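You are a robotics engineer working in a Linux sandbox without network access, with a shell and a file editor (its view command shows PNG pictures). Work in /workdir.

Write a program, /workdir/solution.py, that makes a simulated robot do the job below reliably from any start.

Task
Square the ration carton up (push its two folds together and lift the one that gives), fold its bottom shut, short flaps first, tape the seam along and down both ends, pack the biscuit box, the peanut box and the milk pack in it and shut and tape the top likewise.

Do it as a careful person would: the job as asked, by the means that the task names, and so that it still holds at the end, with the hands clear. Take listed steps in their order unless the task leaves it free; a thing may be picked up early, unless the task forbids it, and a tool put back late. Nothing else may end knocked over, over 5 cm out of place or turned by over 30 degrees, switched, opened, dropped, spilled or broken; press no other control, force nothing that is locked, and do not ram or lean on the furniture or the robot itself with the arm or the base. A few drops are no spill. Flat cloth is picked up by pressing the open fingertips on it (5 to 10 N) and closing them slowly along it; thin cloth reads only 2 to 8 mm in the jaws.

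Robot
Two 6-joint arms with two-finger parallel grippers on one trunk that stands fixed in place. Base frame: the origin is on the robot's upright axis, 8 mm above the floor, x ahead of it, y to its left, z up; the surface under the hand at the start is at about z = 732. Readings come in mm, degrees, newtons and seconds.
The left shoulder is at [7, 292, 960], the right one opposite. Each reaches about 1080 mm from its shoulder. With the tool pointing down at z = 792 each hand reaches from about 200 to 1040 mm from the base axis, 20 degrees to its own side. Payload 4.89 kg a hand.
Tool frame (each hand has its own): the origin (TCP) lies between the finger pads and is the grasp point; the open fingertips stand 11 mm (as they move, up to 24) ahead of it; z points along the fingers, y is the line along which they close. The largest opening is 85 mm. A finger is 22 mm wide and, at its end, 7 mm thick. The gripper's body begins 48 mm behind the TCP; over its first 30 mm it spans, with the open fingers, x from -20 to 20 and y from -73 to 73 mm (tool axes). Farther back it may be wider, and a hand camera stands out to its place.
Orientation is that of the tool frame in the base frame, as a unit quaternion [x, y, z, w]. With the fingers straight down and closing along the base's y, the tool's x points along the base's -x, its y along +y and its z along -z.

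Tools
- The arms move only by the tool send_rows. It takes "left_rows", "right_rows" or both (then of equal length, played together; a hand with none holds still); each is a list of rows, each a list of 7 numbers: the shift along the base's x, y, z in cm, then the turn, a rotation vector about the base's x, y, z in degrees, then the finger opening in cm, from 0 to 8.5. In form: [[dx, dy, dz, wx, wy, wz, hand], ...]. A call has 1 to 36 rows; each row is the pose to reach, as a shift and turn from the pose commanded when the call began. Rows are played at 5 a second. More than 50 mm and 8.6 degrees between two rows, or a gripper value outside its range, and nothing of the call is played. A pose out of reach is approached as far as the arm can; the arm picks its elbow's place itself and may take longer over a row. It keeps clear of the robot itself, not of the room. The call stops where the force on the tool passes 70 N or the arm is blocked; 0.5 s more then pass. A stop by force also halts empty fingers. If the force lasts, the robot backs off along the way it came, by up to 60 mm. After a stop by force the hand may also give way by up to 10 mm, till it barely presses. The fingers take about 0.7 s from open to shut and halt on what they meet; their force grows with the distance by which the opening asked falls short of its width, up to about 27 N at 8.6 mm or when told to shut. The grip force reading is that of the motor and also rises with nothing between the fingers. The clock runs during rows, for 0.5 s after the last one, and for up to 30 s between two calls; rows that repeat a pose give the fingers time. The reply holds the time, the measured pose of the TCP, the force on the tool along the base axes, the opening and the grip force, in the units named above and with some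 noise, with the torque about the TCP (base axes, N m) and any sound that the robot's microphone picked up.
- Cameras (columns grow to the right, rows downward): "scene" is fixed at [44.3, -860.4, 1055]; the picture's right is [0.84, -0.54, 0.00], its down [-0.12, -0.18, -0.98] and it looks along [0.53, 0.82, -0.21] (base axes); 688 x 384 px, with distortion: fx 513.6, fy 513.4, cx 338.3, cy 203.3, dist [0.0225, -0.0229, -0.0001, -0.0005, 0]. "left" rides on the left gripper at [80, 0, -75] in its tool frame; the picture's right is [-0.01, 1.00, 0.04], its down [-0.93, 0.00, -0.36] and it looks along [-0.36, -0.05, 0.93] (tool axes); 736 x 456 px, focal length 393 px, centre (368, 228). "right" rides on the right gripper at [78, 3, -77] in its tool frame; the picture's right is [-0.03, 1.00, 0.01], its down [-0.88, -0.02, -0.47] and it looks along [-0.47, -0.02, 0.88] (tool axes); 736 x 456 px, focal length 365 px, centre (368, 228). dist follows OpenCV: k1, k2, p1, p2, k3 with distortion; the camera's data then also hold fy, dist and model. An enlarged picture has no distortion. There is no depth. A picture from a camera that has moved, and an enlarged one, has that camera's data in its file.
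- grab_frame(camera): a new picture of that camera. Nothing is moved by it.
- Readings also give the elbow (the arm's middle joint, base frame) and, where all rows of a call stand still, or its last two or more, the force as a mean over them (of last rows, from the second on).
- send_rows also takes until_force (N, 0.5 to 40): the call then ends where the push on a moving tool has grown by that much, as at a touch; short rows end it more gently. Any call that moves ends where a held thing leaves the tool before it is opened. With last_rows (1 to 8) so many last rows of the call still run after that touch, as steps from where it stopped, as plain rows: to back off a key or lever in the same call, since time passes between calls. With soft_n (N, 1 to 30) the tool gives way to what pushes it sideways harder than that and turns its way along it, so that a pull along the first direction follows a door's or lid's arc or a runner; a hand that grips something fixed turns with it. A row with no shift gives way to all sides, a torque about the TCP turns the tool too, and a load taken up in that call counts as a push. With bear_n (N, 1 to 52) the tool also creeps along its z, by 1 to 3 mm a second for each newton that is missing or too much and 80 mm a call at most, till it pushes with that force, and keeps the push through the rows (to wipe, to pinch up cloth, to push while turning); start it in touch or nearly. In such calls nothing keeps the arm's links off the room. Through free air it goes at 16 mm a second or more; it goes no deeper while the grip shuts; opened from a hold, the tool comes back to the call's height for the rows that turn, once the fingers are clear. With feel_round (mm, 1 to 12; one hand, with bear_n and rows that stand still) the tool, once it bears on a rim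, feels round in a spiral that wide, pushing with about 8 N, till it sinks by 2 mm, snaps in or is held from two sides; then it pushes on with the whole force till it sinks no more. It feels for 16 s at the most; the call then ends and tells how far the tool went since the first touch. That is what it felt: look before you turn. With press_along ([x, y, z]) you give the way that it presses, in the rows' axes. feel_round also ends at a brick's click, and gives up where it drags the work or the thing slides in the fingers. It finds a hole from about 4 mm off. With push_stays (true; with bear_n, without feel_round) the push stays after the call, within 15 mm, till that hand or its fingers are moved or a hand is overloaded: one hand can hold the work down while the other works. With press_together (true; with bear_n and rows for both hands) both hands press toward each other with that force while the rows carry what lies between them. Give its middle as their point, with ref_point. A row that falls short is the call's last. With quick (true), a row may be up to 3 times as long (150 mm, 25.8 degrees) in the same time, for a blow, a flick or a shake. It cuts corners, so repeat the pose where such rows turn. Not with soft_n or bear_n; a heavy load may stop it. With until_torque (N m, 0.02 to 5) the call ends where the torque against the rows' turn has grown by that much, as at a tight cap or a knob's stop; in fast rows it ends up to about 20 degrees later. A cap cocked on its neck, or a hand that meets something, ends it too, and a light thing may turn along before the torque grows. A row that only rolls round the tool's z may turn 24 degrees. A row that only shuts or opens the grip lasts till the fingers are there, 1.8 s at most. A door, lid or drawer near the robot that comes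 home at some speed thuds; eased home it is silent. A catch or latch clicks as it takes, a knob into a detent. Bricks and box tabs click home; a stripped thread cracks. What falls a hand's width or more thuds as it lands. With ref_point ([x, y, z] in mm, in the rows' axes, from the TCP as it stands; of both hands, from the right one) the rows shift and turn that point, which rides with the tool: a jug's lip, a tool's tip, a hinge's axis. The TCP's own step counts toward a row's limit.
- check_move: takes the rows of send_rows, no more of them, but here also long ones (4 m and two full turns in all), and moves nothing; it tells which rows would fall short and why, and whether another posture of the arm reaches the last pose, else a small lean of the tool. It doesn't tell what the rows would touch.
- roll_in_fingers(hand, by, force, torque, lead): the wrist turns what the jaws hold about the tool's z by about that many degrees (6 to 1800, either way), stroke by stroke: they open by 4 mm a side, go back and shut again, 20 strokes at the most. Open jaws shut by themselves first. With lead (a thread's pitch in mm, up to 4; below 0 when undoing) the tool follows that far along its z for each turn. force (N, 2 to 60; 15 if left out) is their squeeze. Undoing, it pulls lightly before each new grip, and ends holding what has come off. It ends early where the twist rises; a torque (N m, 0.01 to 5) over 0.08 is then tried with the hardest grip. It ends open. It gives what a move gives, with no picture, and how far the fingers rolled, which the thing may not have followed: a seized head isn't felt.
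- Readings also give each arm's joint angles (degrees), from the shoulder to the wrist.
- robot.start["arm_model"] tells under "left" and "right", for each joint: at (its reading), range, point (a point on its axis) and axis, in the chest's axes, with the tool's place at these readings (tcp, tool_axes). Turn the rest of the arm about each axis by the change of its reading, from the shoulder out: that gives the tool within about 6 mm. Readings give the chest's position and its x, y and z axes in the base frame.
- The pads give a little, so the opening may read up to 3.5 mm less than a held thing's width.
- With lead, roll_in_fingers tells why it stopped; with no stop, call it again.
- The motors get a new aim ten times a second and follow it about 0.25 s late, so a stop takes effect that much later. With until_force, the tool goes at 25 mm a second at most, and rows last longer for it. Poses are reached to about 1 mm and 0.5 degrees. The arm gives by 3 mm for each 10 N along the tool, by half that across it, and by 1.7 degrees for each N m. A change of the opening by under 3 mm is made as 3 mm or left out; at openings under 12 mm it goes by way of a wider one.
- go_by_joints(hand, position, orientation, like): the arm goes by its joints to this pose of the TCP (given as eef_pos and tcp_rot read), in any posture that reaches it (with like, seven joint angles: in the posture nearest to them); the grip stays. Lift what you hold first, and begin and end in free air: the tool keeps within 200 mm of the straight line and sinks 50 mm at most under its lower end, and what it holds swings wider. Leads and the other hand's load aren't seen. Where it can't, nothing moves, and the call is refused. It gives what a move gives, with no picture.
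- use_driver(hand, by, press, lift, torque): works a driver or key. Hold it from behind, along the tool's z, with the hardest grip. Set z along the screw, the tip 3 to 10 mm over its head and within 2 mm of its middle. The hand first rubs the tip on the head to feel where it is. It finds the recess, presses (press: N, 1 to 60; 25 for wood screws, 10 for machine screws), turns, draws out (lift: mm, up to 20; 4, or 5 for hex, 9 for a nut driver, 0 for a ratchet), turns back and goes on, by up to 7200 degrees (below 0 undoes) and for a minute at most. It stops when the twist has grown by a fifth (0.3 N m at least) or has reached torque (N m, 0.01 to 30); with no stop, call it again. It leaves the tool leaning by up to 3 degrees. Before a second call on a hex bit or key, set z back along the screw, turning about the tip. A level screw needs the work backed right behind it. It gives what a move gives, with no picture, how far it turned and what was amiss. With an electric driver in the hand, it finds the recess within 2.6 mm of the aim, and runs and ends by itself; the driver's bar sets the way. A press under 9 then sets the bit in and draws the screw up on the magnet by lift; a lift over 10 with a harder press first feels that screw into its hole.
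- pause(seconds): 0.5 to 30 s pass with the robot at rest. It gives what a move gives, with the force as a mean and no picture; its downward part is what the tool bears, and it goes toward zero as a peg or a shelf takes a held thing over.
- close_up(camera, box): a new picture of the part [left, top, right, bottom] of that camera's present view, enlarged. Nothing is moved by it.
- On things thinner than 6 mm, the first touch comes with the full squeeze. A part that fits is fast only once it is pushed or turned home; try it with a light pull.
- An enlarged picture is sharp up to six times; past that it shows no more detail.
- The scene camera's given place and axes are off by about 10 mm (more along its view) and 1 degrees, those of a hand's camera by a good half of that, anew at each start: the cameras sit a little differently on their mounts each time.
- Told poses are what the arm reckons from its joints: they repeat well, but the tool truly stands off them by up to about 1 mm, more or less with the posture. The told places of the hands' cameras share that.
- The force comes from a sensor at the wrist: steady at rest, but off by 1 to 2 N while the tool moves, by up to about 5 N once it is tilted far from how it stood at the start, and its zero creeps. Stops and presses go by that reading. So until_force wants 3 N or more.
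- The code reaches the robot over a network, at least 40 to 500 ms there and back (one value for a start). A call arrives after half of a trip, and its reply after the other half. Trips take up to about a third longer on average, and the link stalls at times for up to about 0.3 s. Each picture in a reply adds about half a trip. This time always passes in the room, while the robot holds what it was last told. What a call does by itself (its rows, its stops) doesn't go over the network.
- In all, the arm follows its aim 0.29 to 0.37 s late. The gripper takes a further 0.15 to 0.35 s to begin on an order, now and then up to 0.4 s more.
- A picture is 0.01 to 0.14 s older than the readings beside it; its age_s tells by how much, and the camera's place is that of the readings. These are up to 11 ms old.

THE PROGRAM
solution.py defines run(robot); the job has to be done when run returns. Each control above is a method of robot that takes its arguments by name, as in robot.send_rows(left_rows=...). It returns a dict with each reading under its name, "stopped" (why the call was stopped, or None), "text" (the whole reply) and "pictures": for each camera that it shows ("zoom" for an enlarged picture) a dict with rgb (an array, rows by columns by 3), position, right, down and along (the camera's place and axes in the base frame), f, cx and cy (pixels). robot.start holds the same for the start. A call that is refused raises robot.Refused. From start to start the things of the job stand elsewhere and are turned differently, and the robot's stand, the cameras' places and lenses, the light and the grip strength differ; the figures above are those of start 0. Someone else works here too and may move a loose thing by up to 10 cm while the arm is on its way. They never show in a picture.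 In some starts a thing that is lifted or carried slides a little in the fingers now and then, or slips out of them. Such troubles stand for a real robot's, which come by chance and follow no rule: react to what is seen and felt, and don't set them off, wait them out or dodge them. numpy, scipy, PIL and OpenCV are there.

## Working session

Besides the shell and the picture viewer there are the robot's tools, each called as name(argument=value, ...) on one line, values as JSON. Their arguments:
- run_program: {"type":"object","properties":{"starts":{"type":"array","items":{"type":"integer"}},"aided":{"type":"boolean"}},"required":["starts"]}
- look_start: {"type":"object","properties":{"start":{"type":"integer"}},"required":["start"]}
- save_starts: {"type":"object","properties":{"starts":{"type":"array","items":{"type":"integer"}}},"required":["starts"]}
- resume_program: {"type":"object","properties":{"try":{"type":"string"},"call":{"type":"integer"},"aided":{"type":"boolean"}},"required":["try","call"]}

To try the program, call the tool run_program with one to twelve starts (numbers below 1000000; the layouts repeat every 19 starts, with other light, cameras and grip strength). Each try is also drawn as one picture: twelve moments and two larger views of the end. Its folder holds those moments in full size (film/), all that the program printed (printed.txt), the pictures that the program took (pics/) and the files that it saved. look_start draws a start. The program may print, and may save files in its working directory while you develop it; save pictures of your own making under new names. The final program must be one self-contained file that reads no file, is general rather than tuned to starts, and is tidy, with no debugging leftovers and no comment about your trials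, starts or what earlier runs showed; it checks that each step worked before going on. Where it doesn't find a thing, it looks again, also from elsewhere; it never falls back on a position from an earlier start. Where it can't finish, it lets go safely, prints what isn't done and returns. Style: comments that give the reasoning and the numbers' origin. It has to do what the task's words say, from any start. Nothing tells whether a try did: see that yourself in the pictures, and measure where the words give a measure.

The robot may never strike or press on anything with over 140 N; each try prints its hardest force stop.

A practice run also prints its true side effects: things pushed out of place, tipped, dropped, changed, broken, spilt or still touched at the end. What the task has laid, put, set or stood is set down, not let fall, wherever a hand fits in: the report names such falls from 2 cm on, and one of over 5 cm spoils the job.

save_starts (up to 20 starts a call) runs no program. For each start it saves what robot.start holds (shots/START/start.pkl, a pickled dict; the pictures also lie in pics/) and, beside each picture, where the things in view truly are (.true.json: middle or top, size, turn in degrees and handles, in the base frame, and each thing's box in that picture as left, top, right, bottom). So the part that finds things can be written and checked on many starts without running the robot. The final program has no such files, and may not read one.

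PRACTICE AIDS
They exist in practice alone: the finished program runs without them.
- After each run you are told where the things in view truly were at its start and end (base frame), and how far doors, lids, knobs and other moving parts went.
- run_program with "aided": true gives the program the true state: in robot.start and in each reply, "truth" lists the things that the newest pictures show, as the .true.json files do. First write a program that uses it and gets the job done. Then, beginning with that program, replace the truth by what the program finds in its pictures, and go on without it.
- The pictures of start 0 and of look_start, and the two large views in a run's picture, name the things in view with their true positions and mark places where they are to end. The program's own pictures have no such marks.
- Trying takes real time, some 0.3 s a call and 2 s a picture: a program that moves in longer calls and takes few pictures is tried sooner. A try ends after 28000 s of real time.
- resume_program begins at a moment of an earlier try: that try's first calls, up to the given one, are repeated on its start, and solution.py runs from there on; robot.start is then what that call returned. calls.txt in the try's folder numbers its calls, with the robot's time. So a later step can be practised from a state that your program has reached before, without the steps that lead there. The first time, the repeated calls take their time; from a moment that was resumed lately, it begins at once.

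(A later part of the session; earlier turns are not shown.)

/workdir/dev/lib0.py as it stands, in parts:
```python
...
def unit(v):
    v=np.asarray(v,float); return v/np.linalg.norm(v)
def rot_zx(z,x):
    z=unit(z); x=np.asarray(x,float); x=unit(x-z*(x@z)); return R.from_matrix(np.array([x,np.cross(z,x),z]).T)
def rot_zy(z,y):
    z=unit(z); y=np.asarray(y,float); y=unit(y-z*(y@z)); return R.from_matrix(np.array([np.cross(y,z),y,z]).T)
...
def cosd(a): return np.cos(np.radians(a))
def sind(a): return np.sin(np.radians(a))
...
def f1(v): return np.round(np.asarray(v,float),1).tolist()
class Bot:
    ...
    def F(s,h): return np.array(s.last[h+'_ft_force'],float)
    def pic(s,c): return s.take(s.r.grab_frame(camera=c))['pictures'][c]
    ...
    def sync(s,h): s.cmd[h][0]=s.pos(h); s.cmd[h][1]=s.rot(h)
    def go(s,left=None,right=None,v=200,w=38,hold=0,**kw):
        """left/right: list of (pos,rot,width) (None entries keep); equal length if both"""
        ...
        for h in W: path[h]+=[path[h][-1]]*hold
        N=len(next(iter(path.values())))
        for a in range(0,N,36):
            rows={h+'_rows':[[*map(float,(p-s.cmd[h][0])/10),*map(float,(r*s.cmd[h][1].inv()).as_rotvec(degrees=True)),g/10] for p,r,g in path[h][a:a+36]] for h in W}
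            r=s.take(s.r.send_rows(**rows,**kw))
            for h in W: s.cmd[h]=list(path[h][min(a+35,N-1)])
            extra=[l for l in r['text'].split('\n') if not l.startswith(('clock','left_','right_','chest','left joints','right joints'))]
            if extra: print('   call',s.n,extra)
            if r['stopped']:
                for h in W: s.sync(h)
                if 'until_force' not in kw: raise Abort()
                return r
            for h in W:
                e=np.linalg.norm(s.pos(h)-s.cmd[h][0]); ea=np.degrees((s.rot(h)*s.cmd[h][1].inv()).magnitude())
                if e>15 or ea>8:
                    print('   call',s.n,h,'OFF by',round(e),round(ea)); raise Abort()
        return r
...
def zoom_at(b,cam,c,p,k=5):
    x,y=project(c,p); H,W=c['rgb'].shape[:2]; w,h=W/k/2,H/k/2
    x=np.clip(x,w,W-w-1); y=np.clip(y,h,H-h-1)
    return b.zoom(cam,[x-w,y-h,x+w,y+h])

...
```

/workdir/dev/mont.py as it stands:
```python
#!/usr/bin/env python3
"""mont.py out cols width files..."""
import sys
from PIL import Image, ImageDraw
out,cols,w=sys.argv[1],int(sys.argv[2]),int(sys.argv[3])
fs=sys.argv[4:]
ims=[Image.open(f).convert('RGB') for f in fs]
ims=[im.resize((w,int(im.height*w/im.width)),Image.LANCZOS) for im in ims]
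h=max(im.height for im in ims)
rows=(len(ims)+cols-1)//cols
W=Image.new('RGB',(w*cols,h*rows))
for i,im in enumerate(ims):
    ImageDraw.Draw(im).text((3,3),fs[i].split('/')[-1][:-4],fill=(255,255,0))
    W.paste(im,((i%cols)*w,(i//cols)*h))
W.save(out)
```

```bash
cd /workdir && python3 - <<'E'
s=open('dev/lib0.py').read()
s=s.replace("""            if r['stopped']:
""","""            if r['stopped'] and 'held thing left' in r['text']:
                old={h:list(s.cmd[h]) for h in s.cmd}
                for h in s.cmd: s.sync(h)
                return s.go(**{h:tuple(old[h]) for h in old},v=v,w=w)
            if r['stopped']:
""")
open('dev/lib0.py','w').write(s)
E
cat dev/lib0.py dev/e15.py > solution.py
```

```text
(no output)
```

resume_program(try="016_start9", call=95, aided=true)

```text
start 9: the program ran to its end; ended at 265 s after 23 calls; force stops 0; side effects: wj carton front bottom is still touched; wj gun is still touched; picture: runs/018_start9/film.png
truly, at the start (base frame, mm): ration carton middle [664.0, -227.0, 739.0], turned -91.0 degrees; biscuit box middle [840.0, 89.0, 756.0], turned -165.0 degrees; ration carton inside top [614.0, -226.0, 811.0], turned -91.0 degrees; peanut box middle [834.0, 228.0, 754.0], turned 133.0 degrees; milk pack middle [739.0, 8.0, 788.0], turned -100.0 degrees; ration carton back bottom flap middle [570.0, -365.0, 748.0], turned to 0.0 degrees (shut 90.0, open 0.0); ration carton right bottom flap middle [573.0, -400.0, 742.0], turned to -0.0 degrees (shut 90.0, open 0.0); ration carton back wall middle [661.0, -367.0, 748.0], turned to 178.0 degrees (shut 90.0, open 0.0); ration carton right wall middle [661.0, -402.0, 742.0], turned to 2.0 degrees (shut 90.0, open 0.0); red tape gun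 middle [660.0, -577.0, 766.0], turned -25.0 degrees; ration carton right top flap middle [748.0, -403.0, 742.0], turned to -0.0 degrees (shut 90.0, open 0.0); ration carton back top flap middle [753.0, -368.0, 748.0], turned to 0.0 degrees (shut 90.0, open 0.0); ration carton front bottom flap middle [572.0, -225.0, 739.0], turned to 0.0 degrees (shut 90.0, open 0.0); ration carton left bottom flap middle [577.0, -190.0, 746.0], turned to 0.0 degrees (shut 90.0, open 0.0); ration carton left wall middle [664.0, -192.0, 746.0], turned to 2.0 degrees (shut 90.0, open 0.0); ration carton front top flap middle [755.0, -229.0, 739.0], turned to 0.0 degrees (shut 90.0, open 0.0)
truly, at the end (base frame, mm): ration carton middle [675.0, -154.0, 864.0], turned 179.0 degrees; ration carton inside top [674.0, -226.0, 914.0], turned 179.0 degrees; peanut box middle [834.0, 228.0, 754.0], turned 133.0 degrees; ration carton front bottom flap middle [675.0, -190.0, 919.0], turned to 90.3 degrees (shut 90.0, open 0.0); ration carton left bottom flap middle [745.0, -226.0, 916.0], turned to 90.0 degrees (shut 90.0, open 0.0); ration carton back bottom flap middle [672.0, -262.0, 919.0], turned to 90.3 degrees (shut 90.0, open 0.0); red tape gun middle [461.0, -217.0, 999.0], turned 1.0 degrees; ration carton left wall middle [780.0, -227.0, 864.0], turned to 89.2 degrees (shut 90.0, open 0.0); ration carton right bottom flap middle [602.0, -225.0, 916.0], turned to 90.0 degrees (shut 90.0, open 0.0); ration carton back wall middle [672.0, -298.0, 864.0], turned to 90.8 degrees (shut 90.0, open 0.0); ration carton right wall middle [567.0, -225.0, 864.0], turned to 89.2 degrees (shut 90.0, open 0.0); ration carton front top flap middle [675.0, -154.0, 773.0], turned to 0.5 degrees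 (shut 90.0, open 0.0); ration carton back top flap middle [672.0, -297.0, 773.0], turned to 0.4 degrees (shut 90.0, open 0.0); ration carton right top flap middle [567.0, -225.0, 777.0], turned to -0.0 degrees (shut 90.0, open 0.0); leaflet middle [1063.0, -387.0, 870.0], turned -98.0 degrees
truly, parts that move: ration carton back bottom flap turns from 90 (shut) to 0 (open) degrees: 0 at the start, 0 to 90.4 on the way, 90.3 at the end; ration carton right bottom flap turns from 90 (shut) to 0 (open) degrees: -0 at the start, -0 to 90.1 on the way, 90 at the end; ration carton back wall turns from 90 (shut) to 0 (open) degrees: 178 at the start, 90.8 to 178 on the way, 90.8 at the end; ration carton right wall turns from 90 (shut) to 0 (open) degrees: 2 at the start, 2 to 89.2 on the way, 89.2 at the end; ration carton right top flap turns from 90 (shut) to 0 (open) degrees: -0 at the start, -0 to -0 on the way, -0 at the end; ration carton back top flap turns from 90 (shut) to 0 (open) degrees: 0 at the start, -0.8 to 0.4 on the way, 0.4 at the end; ration carton front bottom flap turns from 90 (shut) to 0 (open) degrees: 0 at the start, 0 to 90.3 on the way, 90.3 at the end; ration carton left bottom flap turns from 90 (shut) to 0 (open) degrees: 0 at the start, 0 to 90.1 on the way, 90 at the end
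   call 2 ['stopped in row 4 (left hand): the held thing left the tool; the commanded pose is now the measured one']
4 left off dF [1.8, 0.5, 19.0] t236 FL [-0.9, 0.4, 0.8] FR [2.0, -0.3, 13.5] W 89 B(l,r,f,b) - 90 90 90 T - 0 1 0 C [670, -153, 864] y178.0 t90
   call 7 ['heard: rip, rip, rip, rip']
8 100 dF [1.1, 0.7, 6.8] t246 FL [1.0, 2.2, 0.0] FR [1.3, -0.1, 1.3] W 89 B(l,r,f,b) 90 90 90 90 T - 0 1 0 C [670, -153, 864] y178.0 t90
13 corner dF [-5.8, 2.0, 8.9] t253 FL [1.7, 0.9, 6.1] FR [-5.6, 1.2, 3.4] W 89 B(l,r,f,b) 90 90 90 90 T - 0 1 0 C [670, -153, 864] y178.0 t90
14 z 170 dF [0.4, 1.2, -1.3] t255 FL [1.0, 1.5, 5.8] FR [0.6, 0.4, -6.8] W 89 B(l,r,f,b) 90 90 90 90 T - 0 0 0 C [675, -154, 864] y179.0 t90
15 z 160 dF [-0.1, 1.4, -1.6] t257 FL [1.1, 1.2, 5.8] FR [0.1, 0.6, -7.1] W 89 B(l,r,f,b) 90 90 90 90 T - 0 0 0 C [675, -154, 864] y179.0 t90
16 z 150 dF [0.1, 1.1, -1.0] t259 FL [1.1, 1.6, 5.4] FR [0.3, 0.3, -6.5] W 89 B(l,r,f,b) 90 90 90 90 T - 0 0 0 C [675, -154, 864] y179.0 t90
17 z 140 dF [-1.5, 1.3, -1.1] t261 FL [1.7, 0.9, 5.5] FR [-1.3, 0.5, -6.6] W 89 B(l,r,f,b) 90 90 90 90 T - 0 0 0 C [675, -154, 864] y179.0 t90
   call 18 ["right hand out of reach, approached as far as the arm can: row 2 (row 2: the arm would meet the robot's body; short by 5.0 mm and 0.0 degrees)"]
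19 z 125 dF [-2.5, 1.2, -0.9] t262 FL [1.4, 1.3, 5.6] FR [-2.3, 0.4, -6.4] W 89 B(l,r,f,b) 90 90 90 90 T - 0 0 0 C [675, -154, 864] y179.0 t90
   call 20 ["right hand out of reach, approached as far as the arm can: row 3 (row 3: the arm would meet the robot's body; short by 7.0 mm and 0.0 degrees)"]
21 off dF [0.4, 1.2, -1.6] t264 FL [1.3, 1.2, 6.0] FR [0.6, 0.4, -7.1] W 89 B(l,r,f,b) 90 90 90 90 T - 0 0 0 C [675, -154, 864] y179.0 t90
   call 22 ["right hand out of reach, approached as far as the arm can: row 1 (row 1: the arm would meet the robot's body; short by 6.0 mm and 0.0 degrees)"]
   call 22 right OFF by 42 1
ABORT
23  t265 FL [1.0, 1.2, 5.9] FR [0.6, 0.4, -7.3] W 89 B(l,r,f,b) 90 90 90 90 T - 0 0 0 C [675, -154, 864] y179.0 t90
real 58
```

```bash
cd /workdir && python3 dev/mont.py dev/m.png 3 640 $(ls runs/018_start9/pics/*.png | tail -8 | head -7 | grep -v xxx | sed -n '1,2p;3,4p;5,6p'); tail -23 runs/018_start9/calls.txt | tr '\n' ';'
```

```text
96 232.4 s grab_frame;97 234.2 s send_rows;98 235.6 s send_rows;99 235.8 s close_up;100 239.7 s send_rows;101 239.8 s grab_frame;102 245.8 s send_rows;103 245.9 s close_up;104 246.2 s grab_frame;105 247.7 s send_rows;106 249.3 s send_rows;107 253.0 s send_rows;108 253.1 s close_up;109 255.2 s send_rows;110 257.1 s send_rows;111 258.9 s send_rows;112 260.8 s send_rows;113 262.0 s send_rows;114 262.2 s close_up;115 263.7 s send_rows;116 263.8 s close_up;117 265.0 s send_rows;118 265.1 s grab_frame;
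```

View /workdir/dev/m.png

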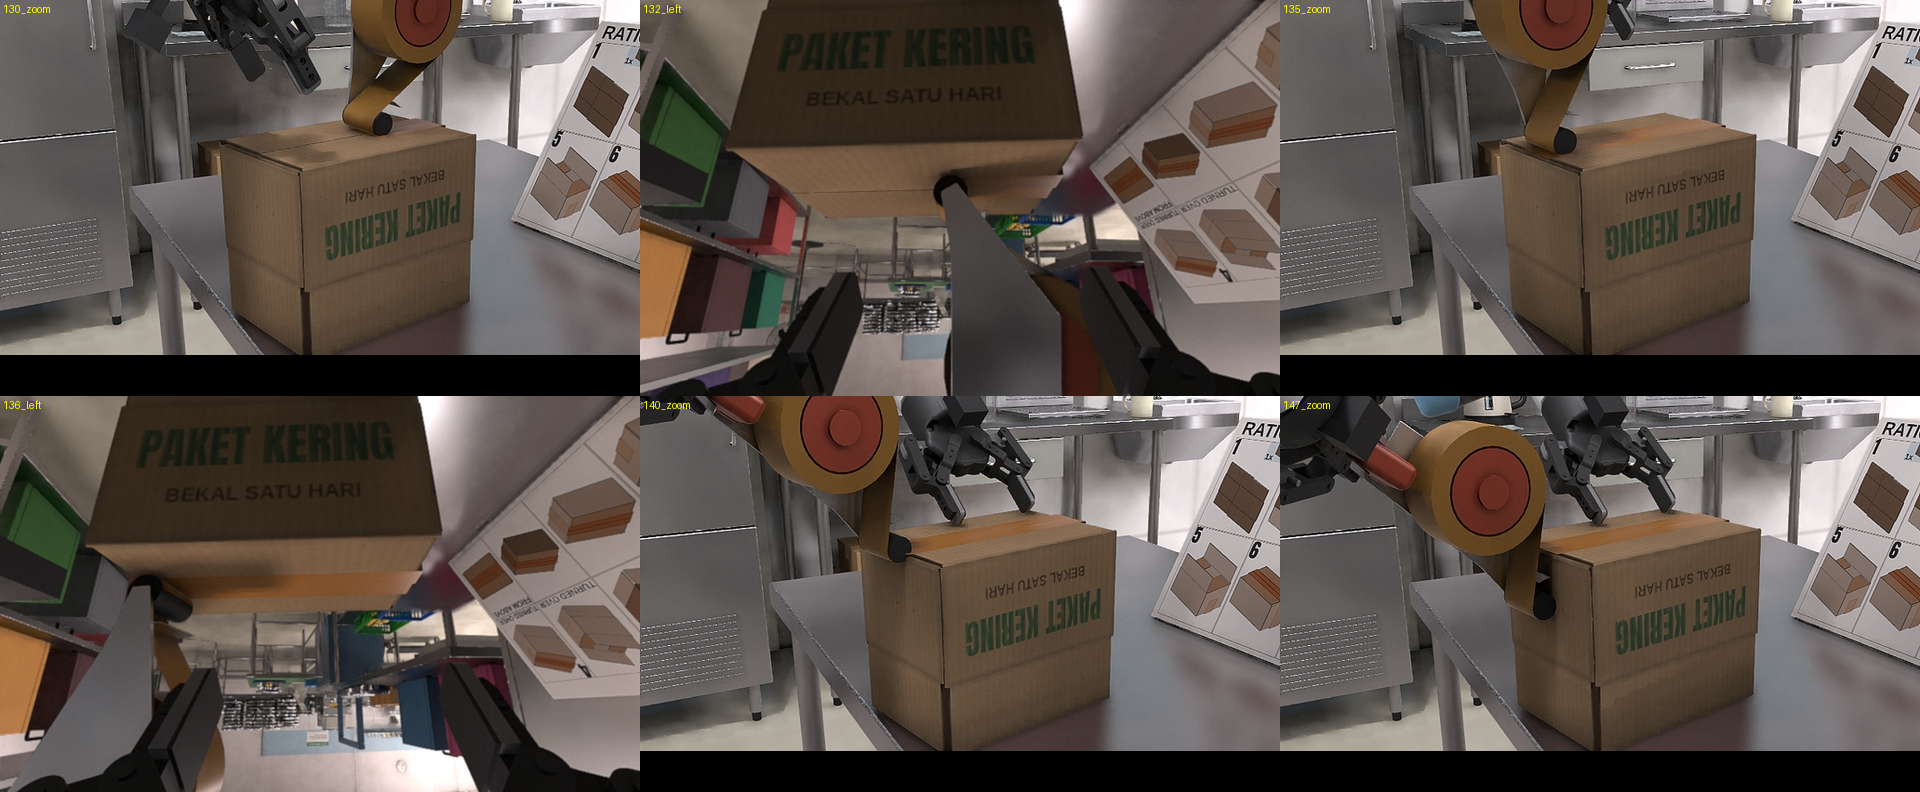

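```bash
cd /workdir && cat > dev/e16.py <<'E'
def edge(p,r,w=0,x=-11): return (np.asarray(p)-r.apply([x,0,24 if w==0 else 11]),r,w)
up=lambda w,d:(w[0]+d*Z,w[1],w[2])
def main(b):
    sc=b.pic('scene')
    o=np.array([665.5,-226.7,737.3]); u=unit([-213,8,0]); v=np.cross(Z,u)
    P=lambda x,y,z:o+x*u+y*v+z*Z
    tau=45; gr=rot_zy([sind(tau),0,-cosd(tau)],[0,1,0]); gp=np.array([-72,-16,39.]); roller=np.array([137,-54,28.])
    def gun(p,el,d=u):
        gx=-(d*cosd(el)+Z*sind(el)); gz=np.cross(Z,d); Gr=rot_zx(gz,gx)
        return (p+Gr.apply(gp-roller),Gr*gr,0)
    r2=rot_zx(-Z*cosd(45)+v*sind(45),-v)
    b.cmd['left']=list(edge(P(-40,-50,180),r2,85,11)); b.cmd['right']=list(gun(P(100,0,193),60)); F0=np.array([.2,-.8,-5.5])
    def rep(t,pic=True):
        if pic: zoom_at(b,'scene',sc,P(100,0,170),3)
        print(b.n,t,'dF',f1(b.F('right')-F0),'FL',f1(b.F('left')))
    b.go(left=edge(P(-40,-50,173),r2,85,11),v=30,hold=3); rep('hold',0)
    for s,z,e in ((105,192,55),(110,191,50),(115,189,47),(118,186,45),(119,183,45),(118,180,45),(117,175,45),(116,170,45),(115,165,45),(114,160,45),(113,150,45),(112,140,45),(112,125,45)):
        b.go(right=gun(P(s,0,z),e),v=40,hold=3); rep('%d %d'%(s,z),z==125)
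    b.go(right=gun(P(135,0,125),48),v=30,hold=3); rep('off',0)
    b.go(right=[gun(P(150,0,160),65),gun(P(150,150,260),75)],v=100,hold=3); rep('up')
    b.go(left=edge(P(-40,-50,220),r2,85,11)); 
    def look(p,z,x,d=90):
        r=rot_zx(z,x); b.go(left=(p-r.apply([0,0,d]),r,85)); b.pic('left')
    look(P(100,0,184),-Z-0.6*u,u)
    look(P(0,0,184),-Z,-v,70)
    look(P(-110,0,184),-Z+0.6*u,-v,70)
E
cat dev/lib0.py dev/e16.py > solution.py
```

```text
(no output)
```

resume_program(try="018_start9", call=106)

```text
start 9: the program ran to its end; ended at 291 s after 26 calls; force stops 0; side effects: wj gun is still touched; picture: runs/019_start9/film.png
truly, at the start (base frame, mm): ration carton middle [664.0, -227.0, 739.0], turned -91.0 degrees; biscuit box middle [840.0, 89.0, 756.0], turned -165.0 degrees; ration carton inside top [614.0, -226.0, 811.0], turned -91.0 degrees; peanut box middle [834.0, 228.0, 754.0], turned 133.0 degrees; milk pack middle [739.0, 8.0, 788.0], turned -100.0 degrees; ration carton back bottom flap middle [570.0, -365.0, 748.0], turned to 0.0 degrees (shut 90.0, open 0.0); ration carton right bottom flap middle [573.0, -400.0, 742.0], turned to -0.0 degrees (shut 90.0, open 0.0); ration carton back wall middle [661.0, -367.0, 748.0], turned to 178.0 degrees (shut 90.0, open 0.0); ration carton right wall middle [661.0, -402.0, 742.0], turned to 2.0 degrees (shut 90.0, open 0.0); red tape gun middle [660.0, -577.0, 766.0], turned -25.0 degrees; ration carton right top flap middle [748.0, -403.0, 742.0], turned to -0.0 degrees (shut 90.0, open 0.0); ration carton back top flap middle [753.0, -368.0, 748.0], turned to 0.0 degrees (shut 90.0, open 0.0); ration carton front bottom flap middle [572.0, -225.0, 739.0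], turned to 0.0 degrees (shut 90.0, open 0.0); ration carton left bottom flap middle [577.0, -190.0, 746.0], turned to 0.0 degrees (shut 90.0, open 0.0); ration carton left wall middle [664.0, -192.0, 746.0], turned to 2.0 degrees (shut 90.0, open 0.0); ration carton front top flap middle [755.0, -229.0, 739.0], turned to 0.0 degrees (shut 90.0, open 0.0)
truly, at the end (base frame, mm): ration carton middle [670.0, -153.0, 864.0], turned 178.0 degrees; ration carton inside top [667.0, -225.0, 914.0], turned 178.0 degrees; peanut box middle [834.0, 228.0, 754.0], turned 133.0 degrees; ration carton back bottom flap middle [664.0, -261.0, 919.0], turned to 90.3 degrees (shut 90.0, open 0.0); ration carton front bottom flap middle [669.0, -189.0, 919.0], turned to 90.3 degrees (shut 90.0, open 0.0); ration carton right bottom flap middle [595.0, -223.0, 916.0], turned to 90.0 degrees (shut 90.0, open 0.0); red tape gun middle [528.0, -377.0, 1141.0], turned -23.0 degrees; ration carton left bottom flap middle [738.0, -227.0, 916.0], turned to 90.0 degrees (shut 90.0, open 0.0); ration carton back wall middle [663.0, -297.0, 864.0], turned to 90.9 degrees (shut 90.0, open 0.0); ration carton right wall middle [560.0, -221.0, 864.0], turned to 89.1 degrees (shut 90.0, open 0.0); ration carton left wall middle [773.0, -229.0, 864.0], turned to 89.1 degrees (shut 90.0, open 0.0); ration carton back top flap middle [663.0, -297.0, 773.0], turned to 0.0 degrees (shut 90.0, open 0.0); ration carton front top flap middle [670.0, -154.0, 773.0], turned to 1.2 degrees (shut 90.0, open 0.0); ration carton right top flap middle [560.0, -221.0, 777.0], turned to -0.0 degrees (shut 90.0, open 0.0)
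truly, parts that move: ration carton back bottom flap turns from 90 (shut) to 0 (open) degrees: 0 at the start, 0 to 90.4 on the way, 90.3 at the end; ration carton right bottom flap turns from 90 (shut) to 0 (open) degrees: -0 at the start, -0 to 90.1 on the way, 90 at the end; ration carton back wall turns from 90 (shut) to 0 (open) degrees: 178 at the start, 90.8 to 178 on the way, 90.9 at the end; ration carton right wall turns from 90 (shut) to 0 (open) degrees: 2 at the start, 2 to 89.2 on the way, 89.1 at the end; ration carton right top flap turns from 90 (shut) to 0 (open) degrees: -0 at the start, -0 to -0 on the way, -0 at the end; ration carton back top flap turns from 90 (shut) to 0 (open) degrees: 0 at the start, -0.8 to 0 on the way, 0 at the end; ration carton front bottom flap turns from 90 (shut) to 0 (open) degrees: 0 at the start, 0 to 90.4 on the way, 90.3 at the end; ration carton left bottom flap turns from 90 (shut) to 0 (open) degrees: 0 at the start, 0 to 90 on the way, 90 at the end
2 hold dF [1.1, 0.7, 6.3] FL [-0.6, 0.8, 18.3]
3 105 192 dF [0.9, 0.9, 5.6] FL [-0.5, 1.2, 18.2]
4 110 191 dF [0.4, 0.9, 4.9] FL [-0.5, 0.9, 18.1]
5 115 189 dF [1.0, 1.1, 5.9] FL [-0.4, 1.0, 18.1]
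6 118 186 dF [0.0, 0.9, 7.5] FL [-0.4, 0.7, 18.4]
7 119 183 dF [-3.1, 0.8, 12.9] FL [0.3, 0.6, 18.0]
8 118 180 dF [-1.4, 1.4, 12.9] FL [0.2, 0.7, 17.9]
9 117 175 dF [-1.6, 1.7, 13.7] FL [0.0, 0.7, 18.1]
10 116 170 dF [-1.8, 1.4, 14.1] FL [0.1, 0.6, 18.1]
   call 11 ['heard: rip']
11 115 165 dF [-1.5, 1.5, 14.3] FL [0.1, 0.8, 17.7]
12 114 160 dF [-2.0, 1.4, 15.1] FL [0.3, 0.2, 18.0]
13 113 150 dF [-1.4, 1.8, 15.2] FL [0.5, 0.8, 17.7]
   call 14 ['heard: rip']
14 112 140 dF [-1.6, 2.0, 14.7] FL [0.3, 0.5, 17.7]
16 112 125 dF [-1.0, 2.4, 12.2] FL [0.1, 0.7, 17.8]
17 off dF [1.6, 1.5, 10.8] FL [-0.4, 0.8, 18.1]
   call 18 ['heard: snap']
19 up dF [0.1, 0.8, -0.6] FL [-0.9, 1.3, 18.2]
   call 23 ['left hand out of reach, approached as far as the arm can: row 13 (row 13: joint 3 at its end (1 is at the shoulder); short by 3.0 mm and 1.0 degrees)']
   call 25 ['left hand out of reach, approached as far as the arm can: row 1 (row 1: joint 3 at its end (1 is at the shoulder); short by 29.0 mm and 6.0 degrees)']
   call 25 left OFF by 149 32
ABORT
26  t291 FL [-0.7, -0.2, 1.2] FR [-0.1, -0.2, -6.4] W - B(l,r,f,b) - - - - T - - - - C [] yNone tNone
real 74
```

```bash
cd /workdir && python3 dev/mont.py dev/m.png 2 900 $(ls runs/019_start9/pics/*.png | tail -5 | head -4); tail -26 runs/019_start9/calls.txt | tr '\n' ';'
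```

```text
107 249.5 s grab_frame;108 251.4 s send_rows;109 253.5 s send_rows;110 255.5 s send_rows;111 257.6 s send_rows;112 259.4 s send_rows;113 261.0 s send_rows;114 262.7 s send_rows;115 264.3 s send_rows;116 266.0 s send_rows;117 267.6 s send_rows;118 269.2 s send_rows;119 271.1 s send_rows;120 272.9 s send_rows;121 274.8 s send_rows;122 274.9 s close_up;123 277.0 s send_rows;124 281.3 s send_rows;125 281.4 s close_up;126 282.8 s send_rows;127 286.0 s send_rows;128 286.2 s grab_frame;129 289.8 s send_rows;130 289.9 s grab_frame;131 291.1 s send_rows;132 291.2 s grab_frame;
```

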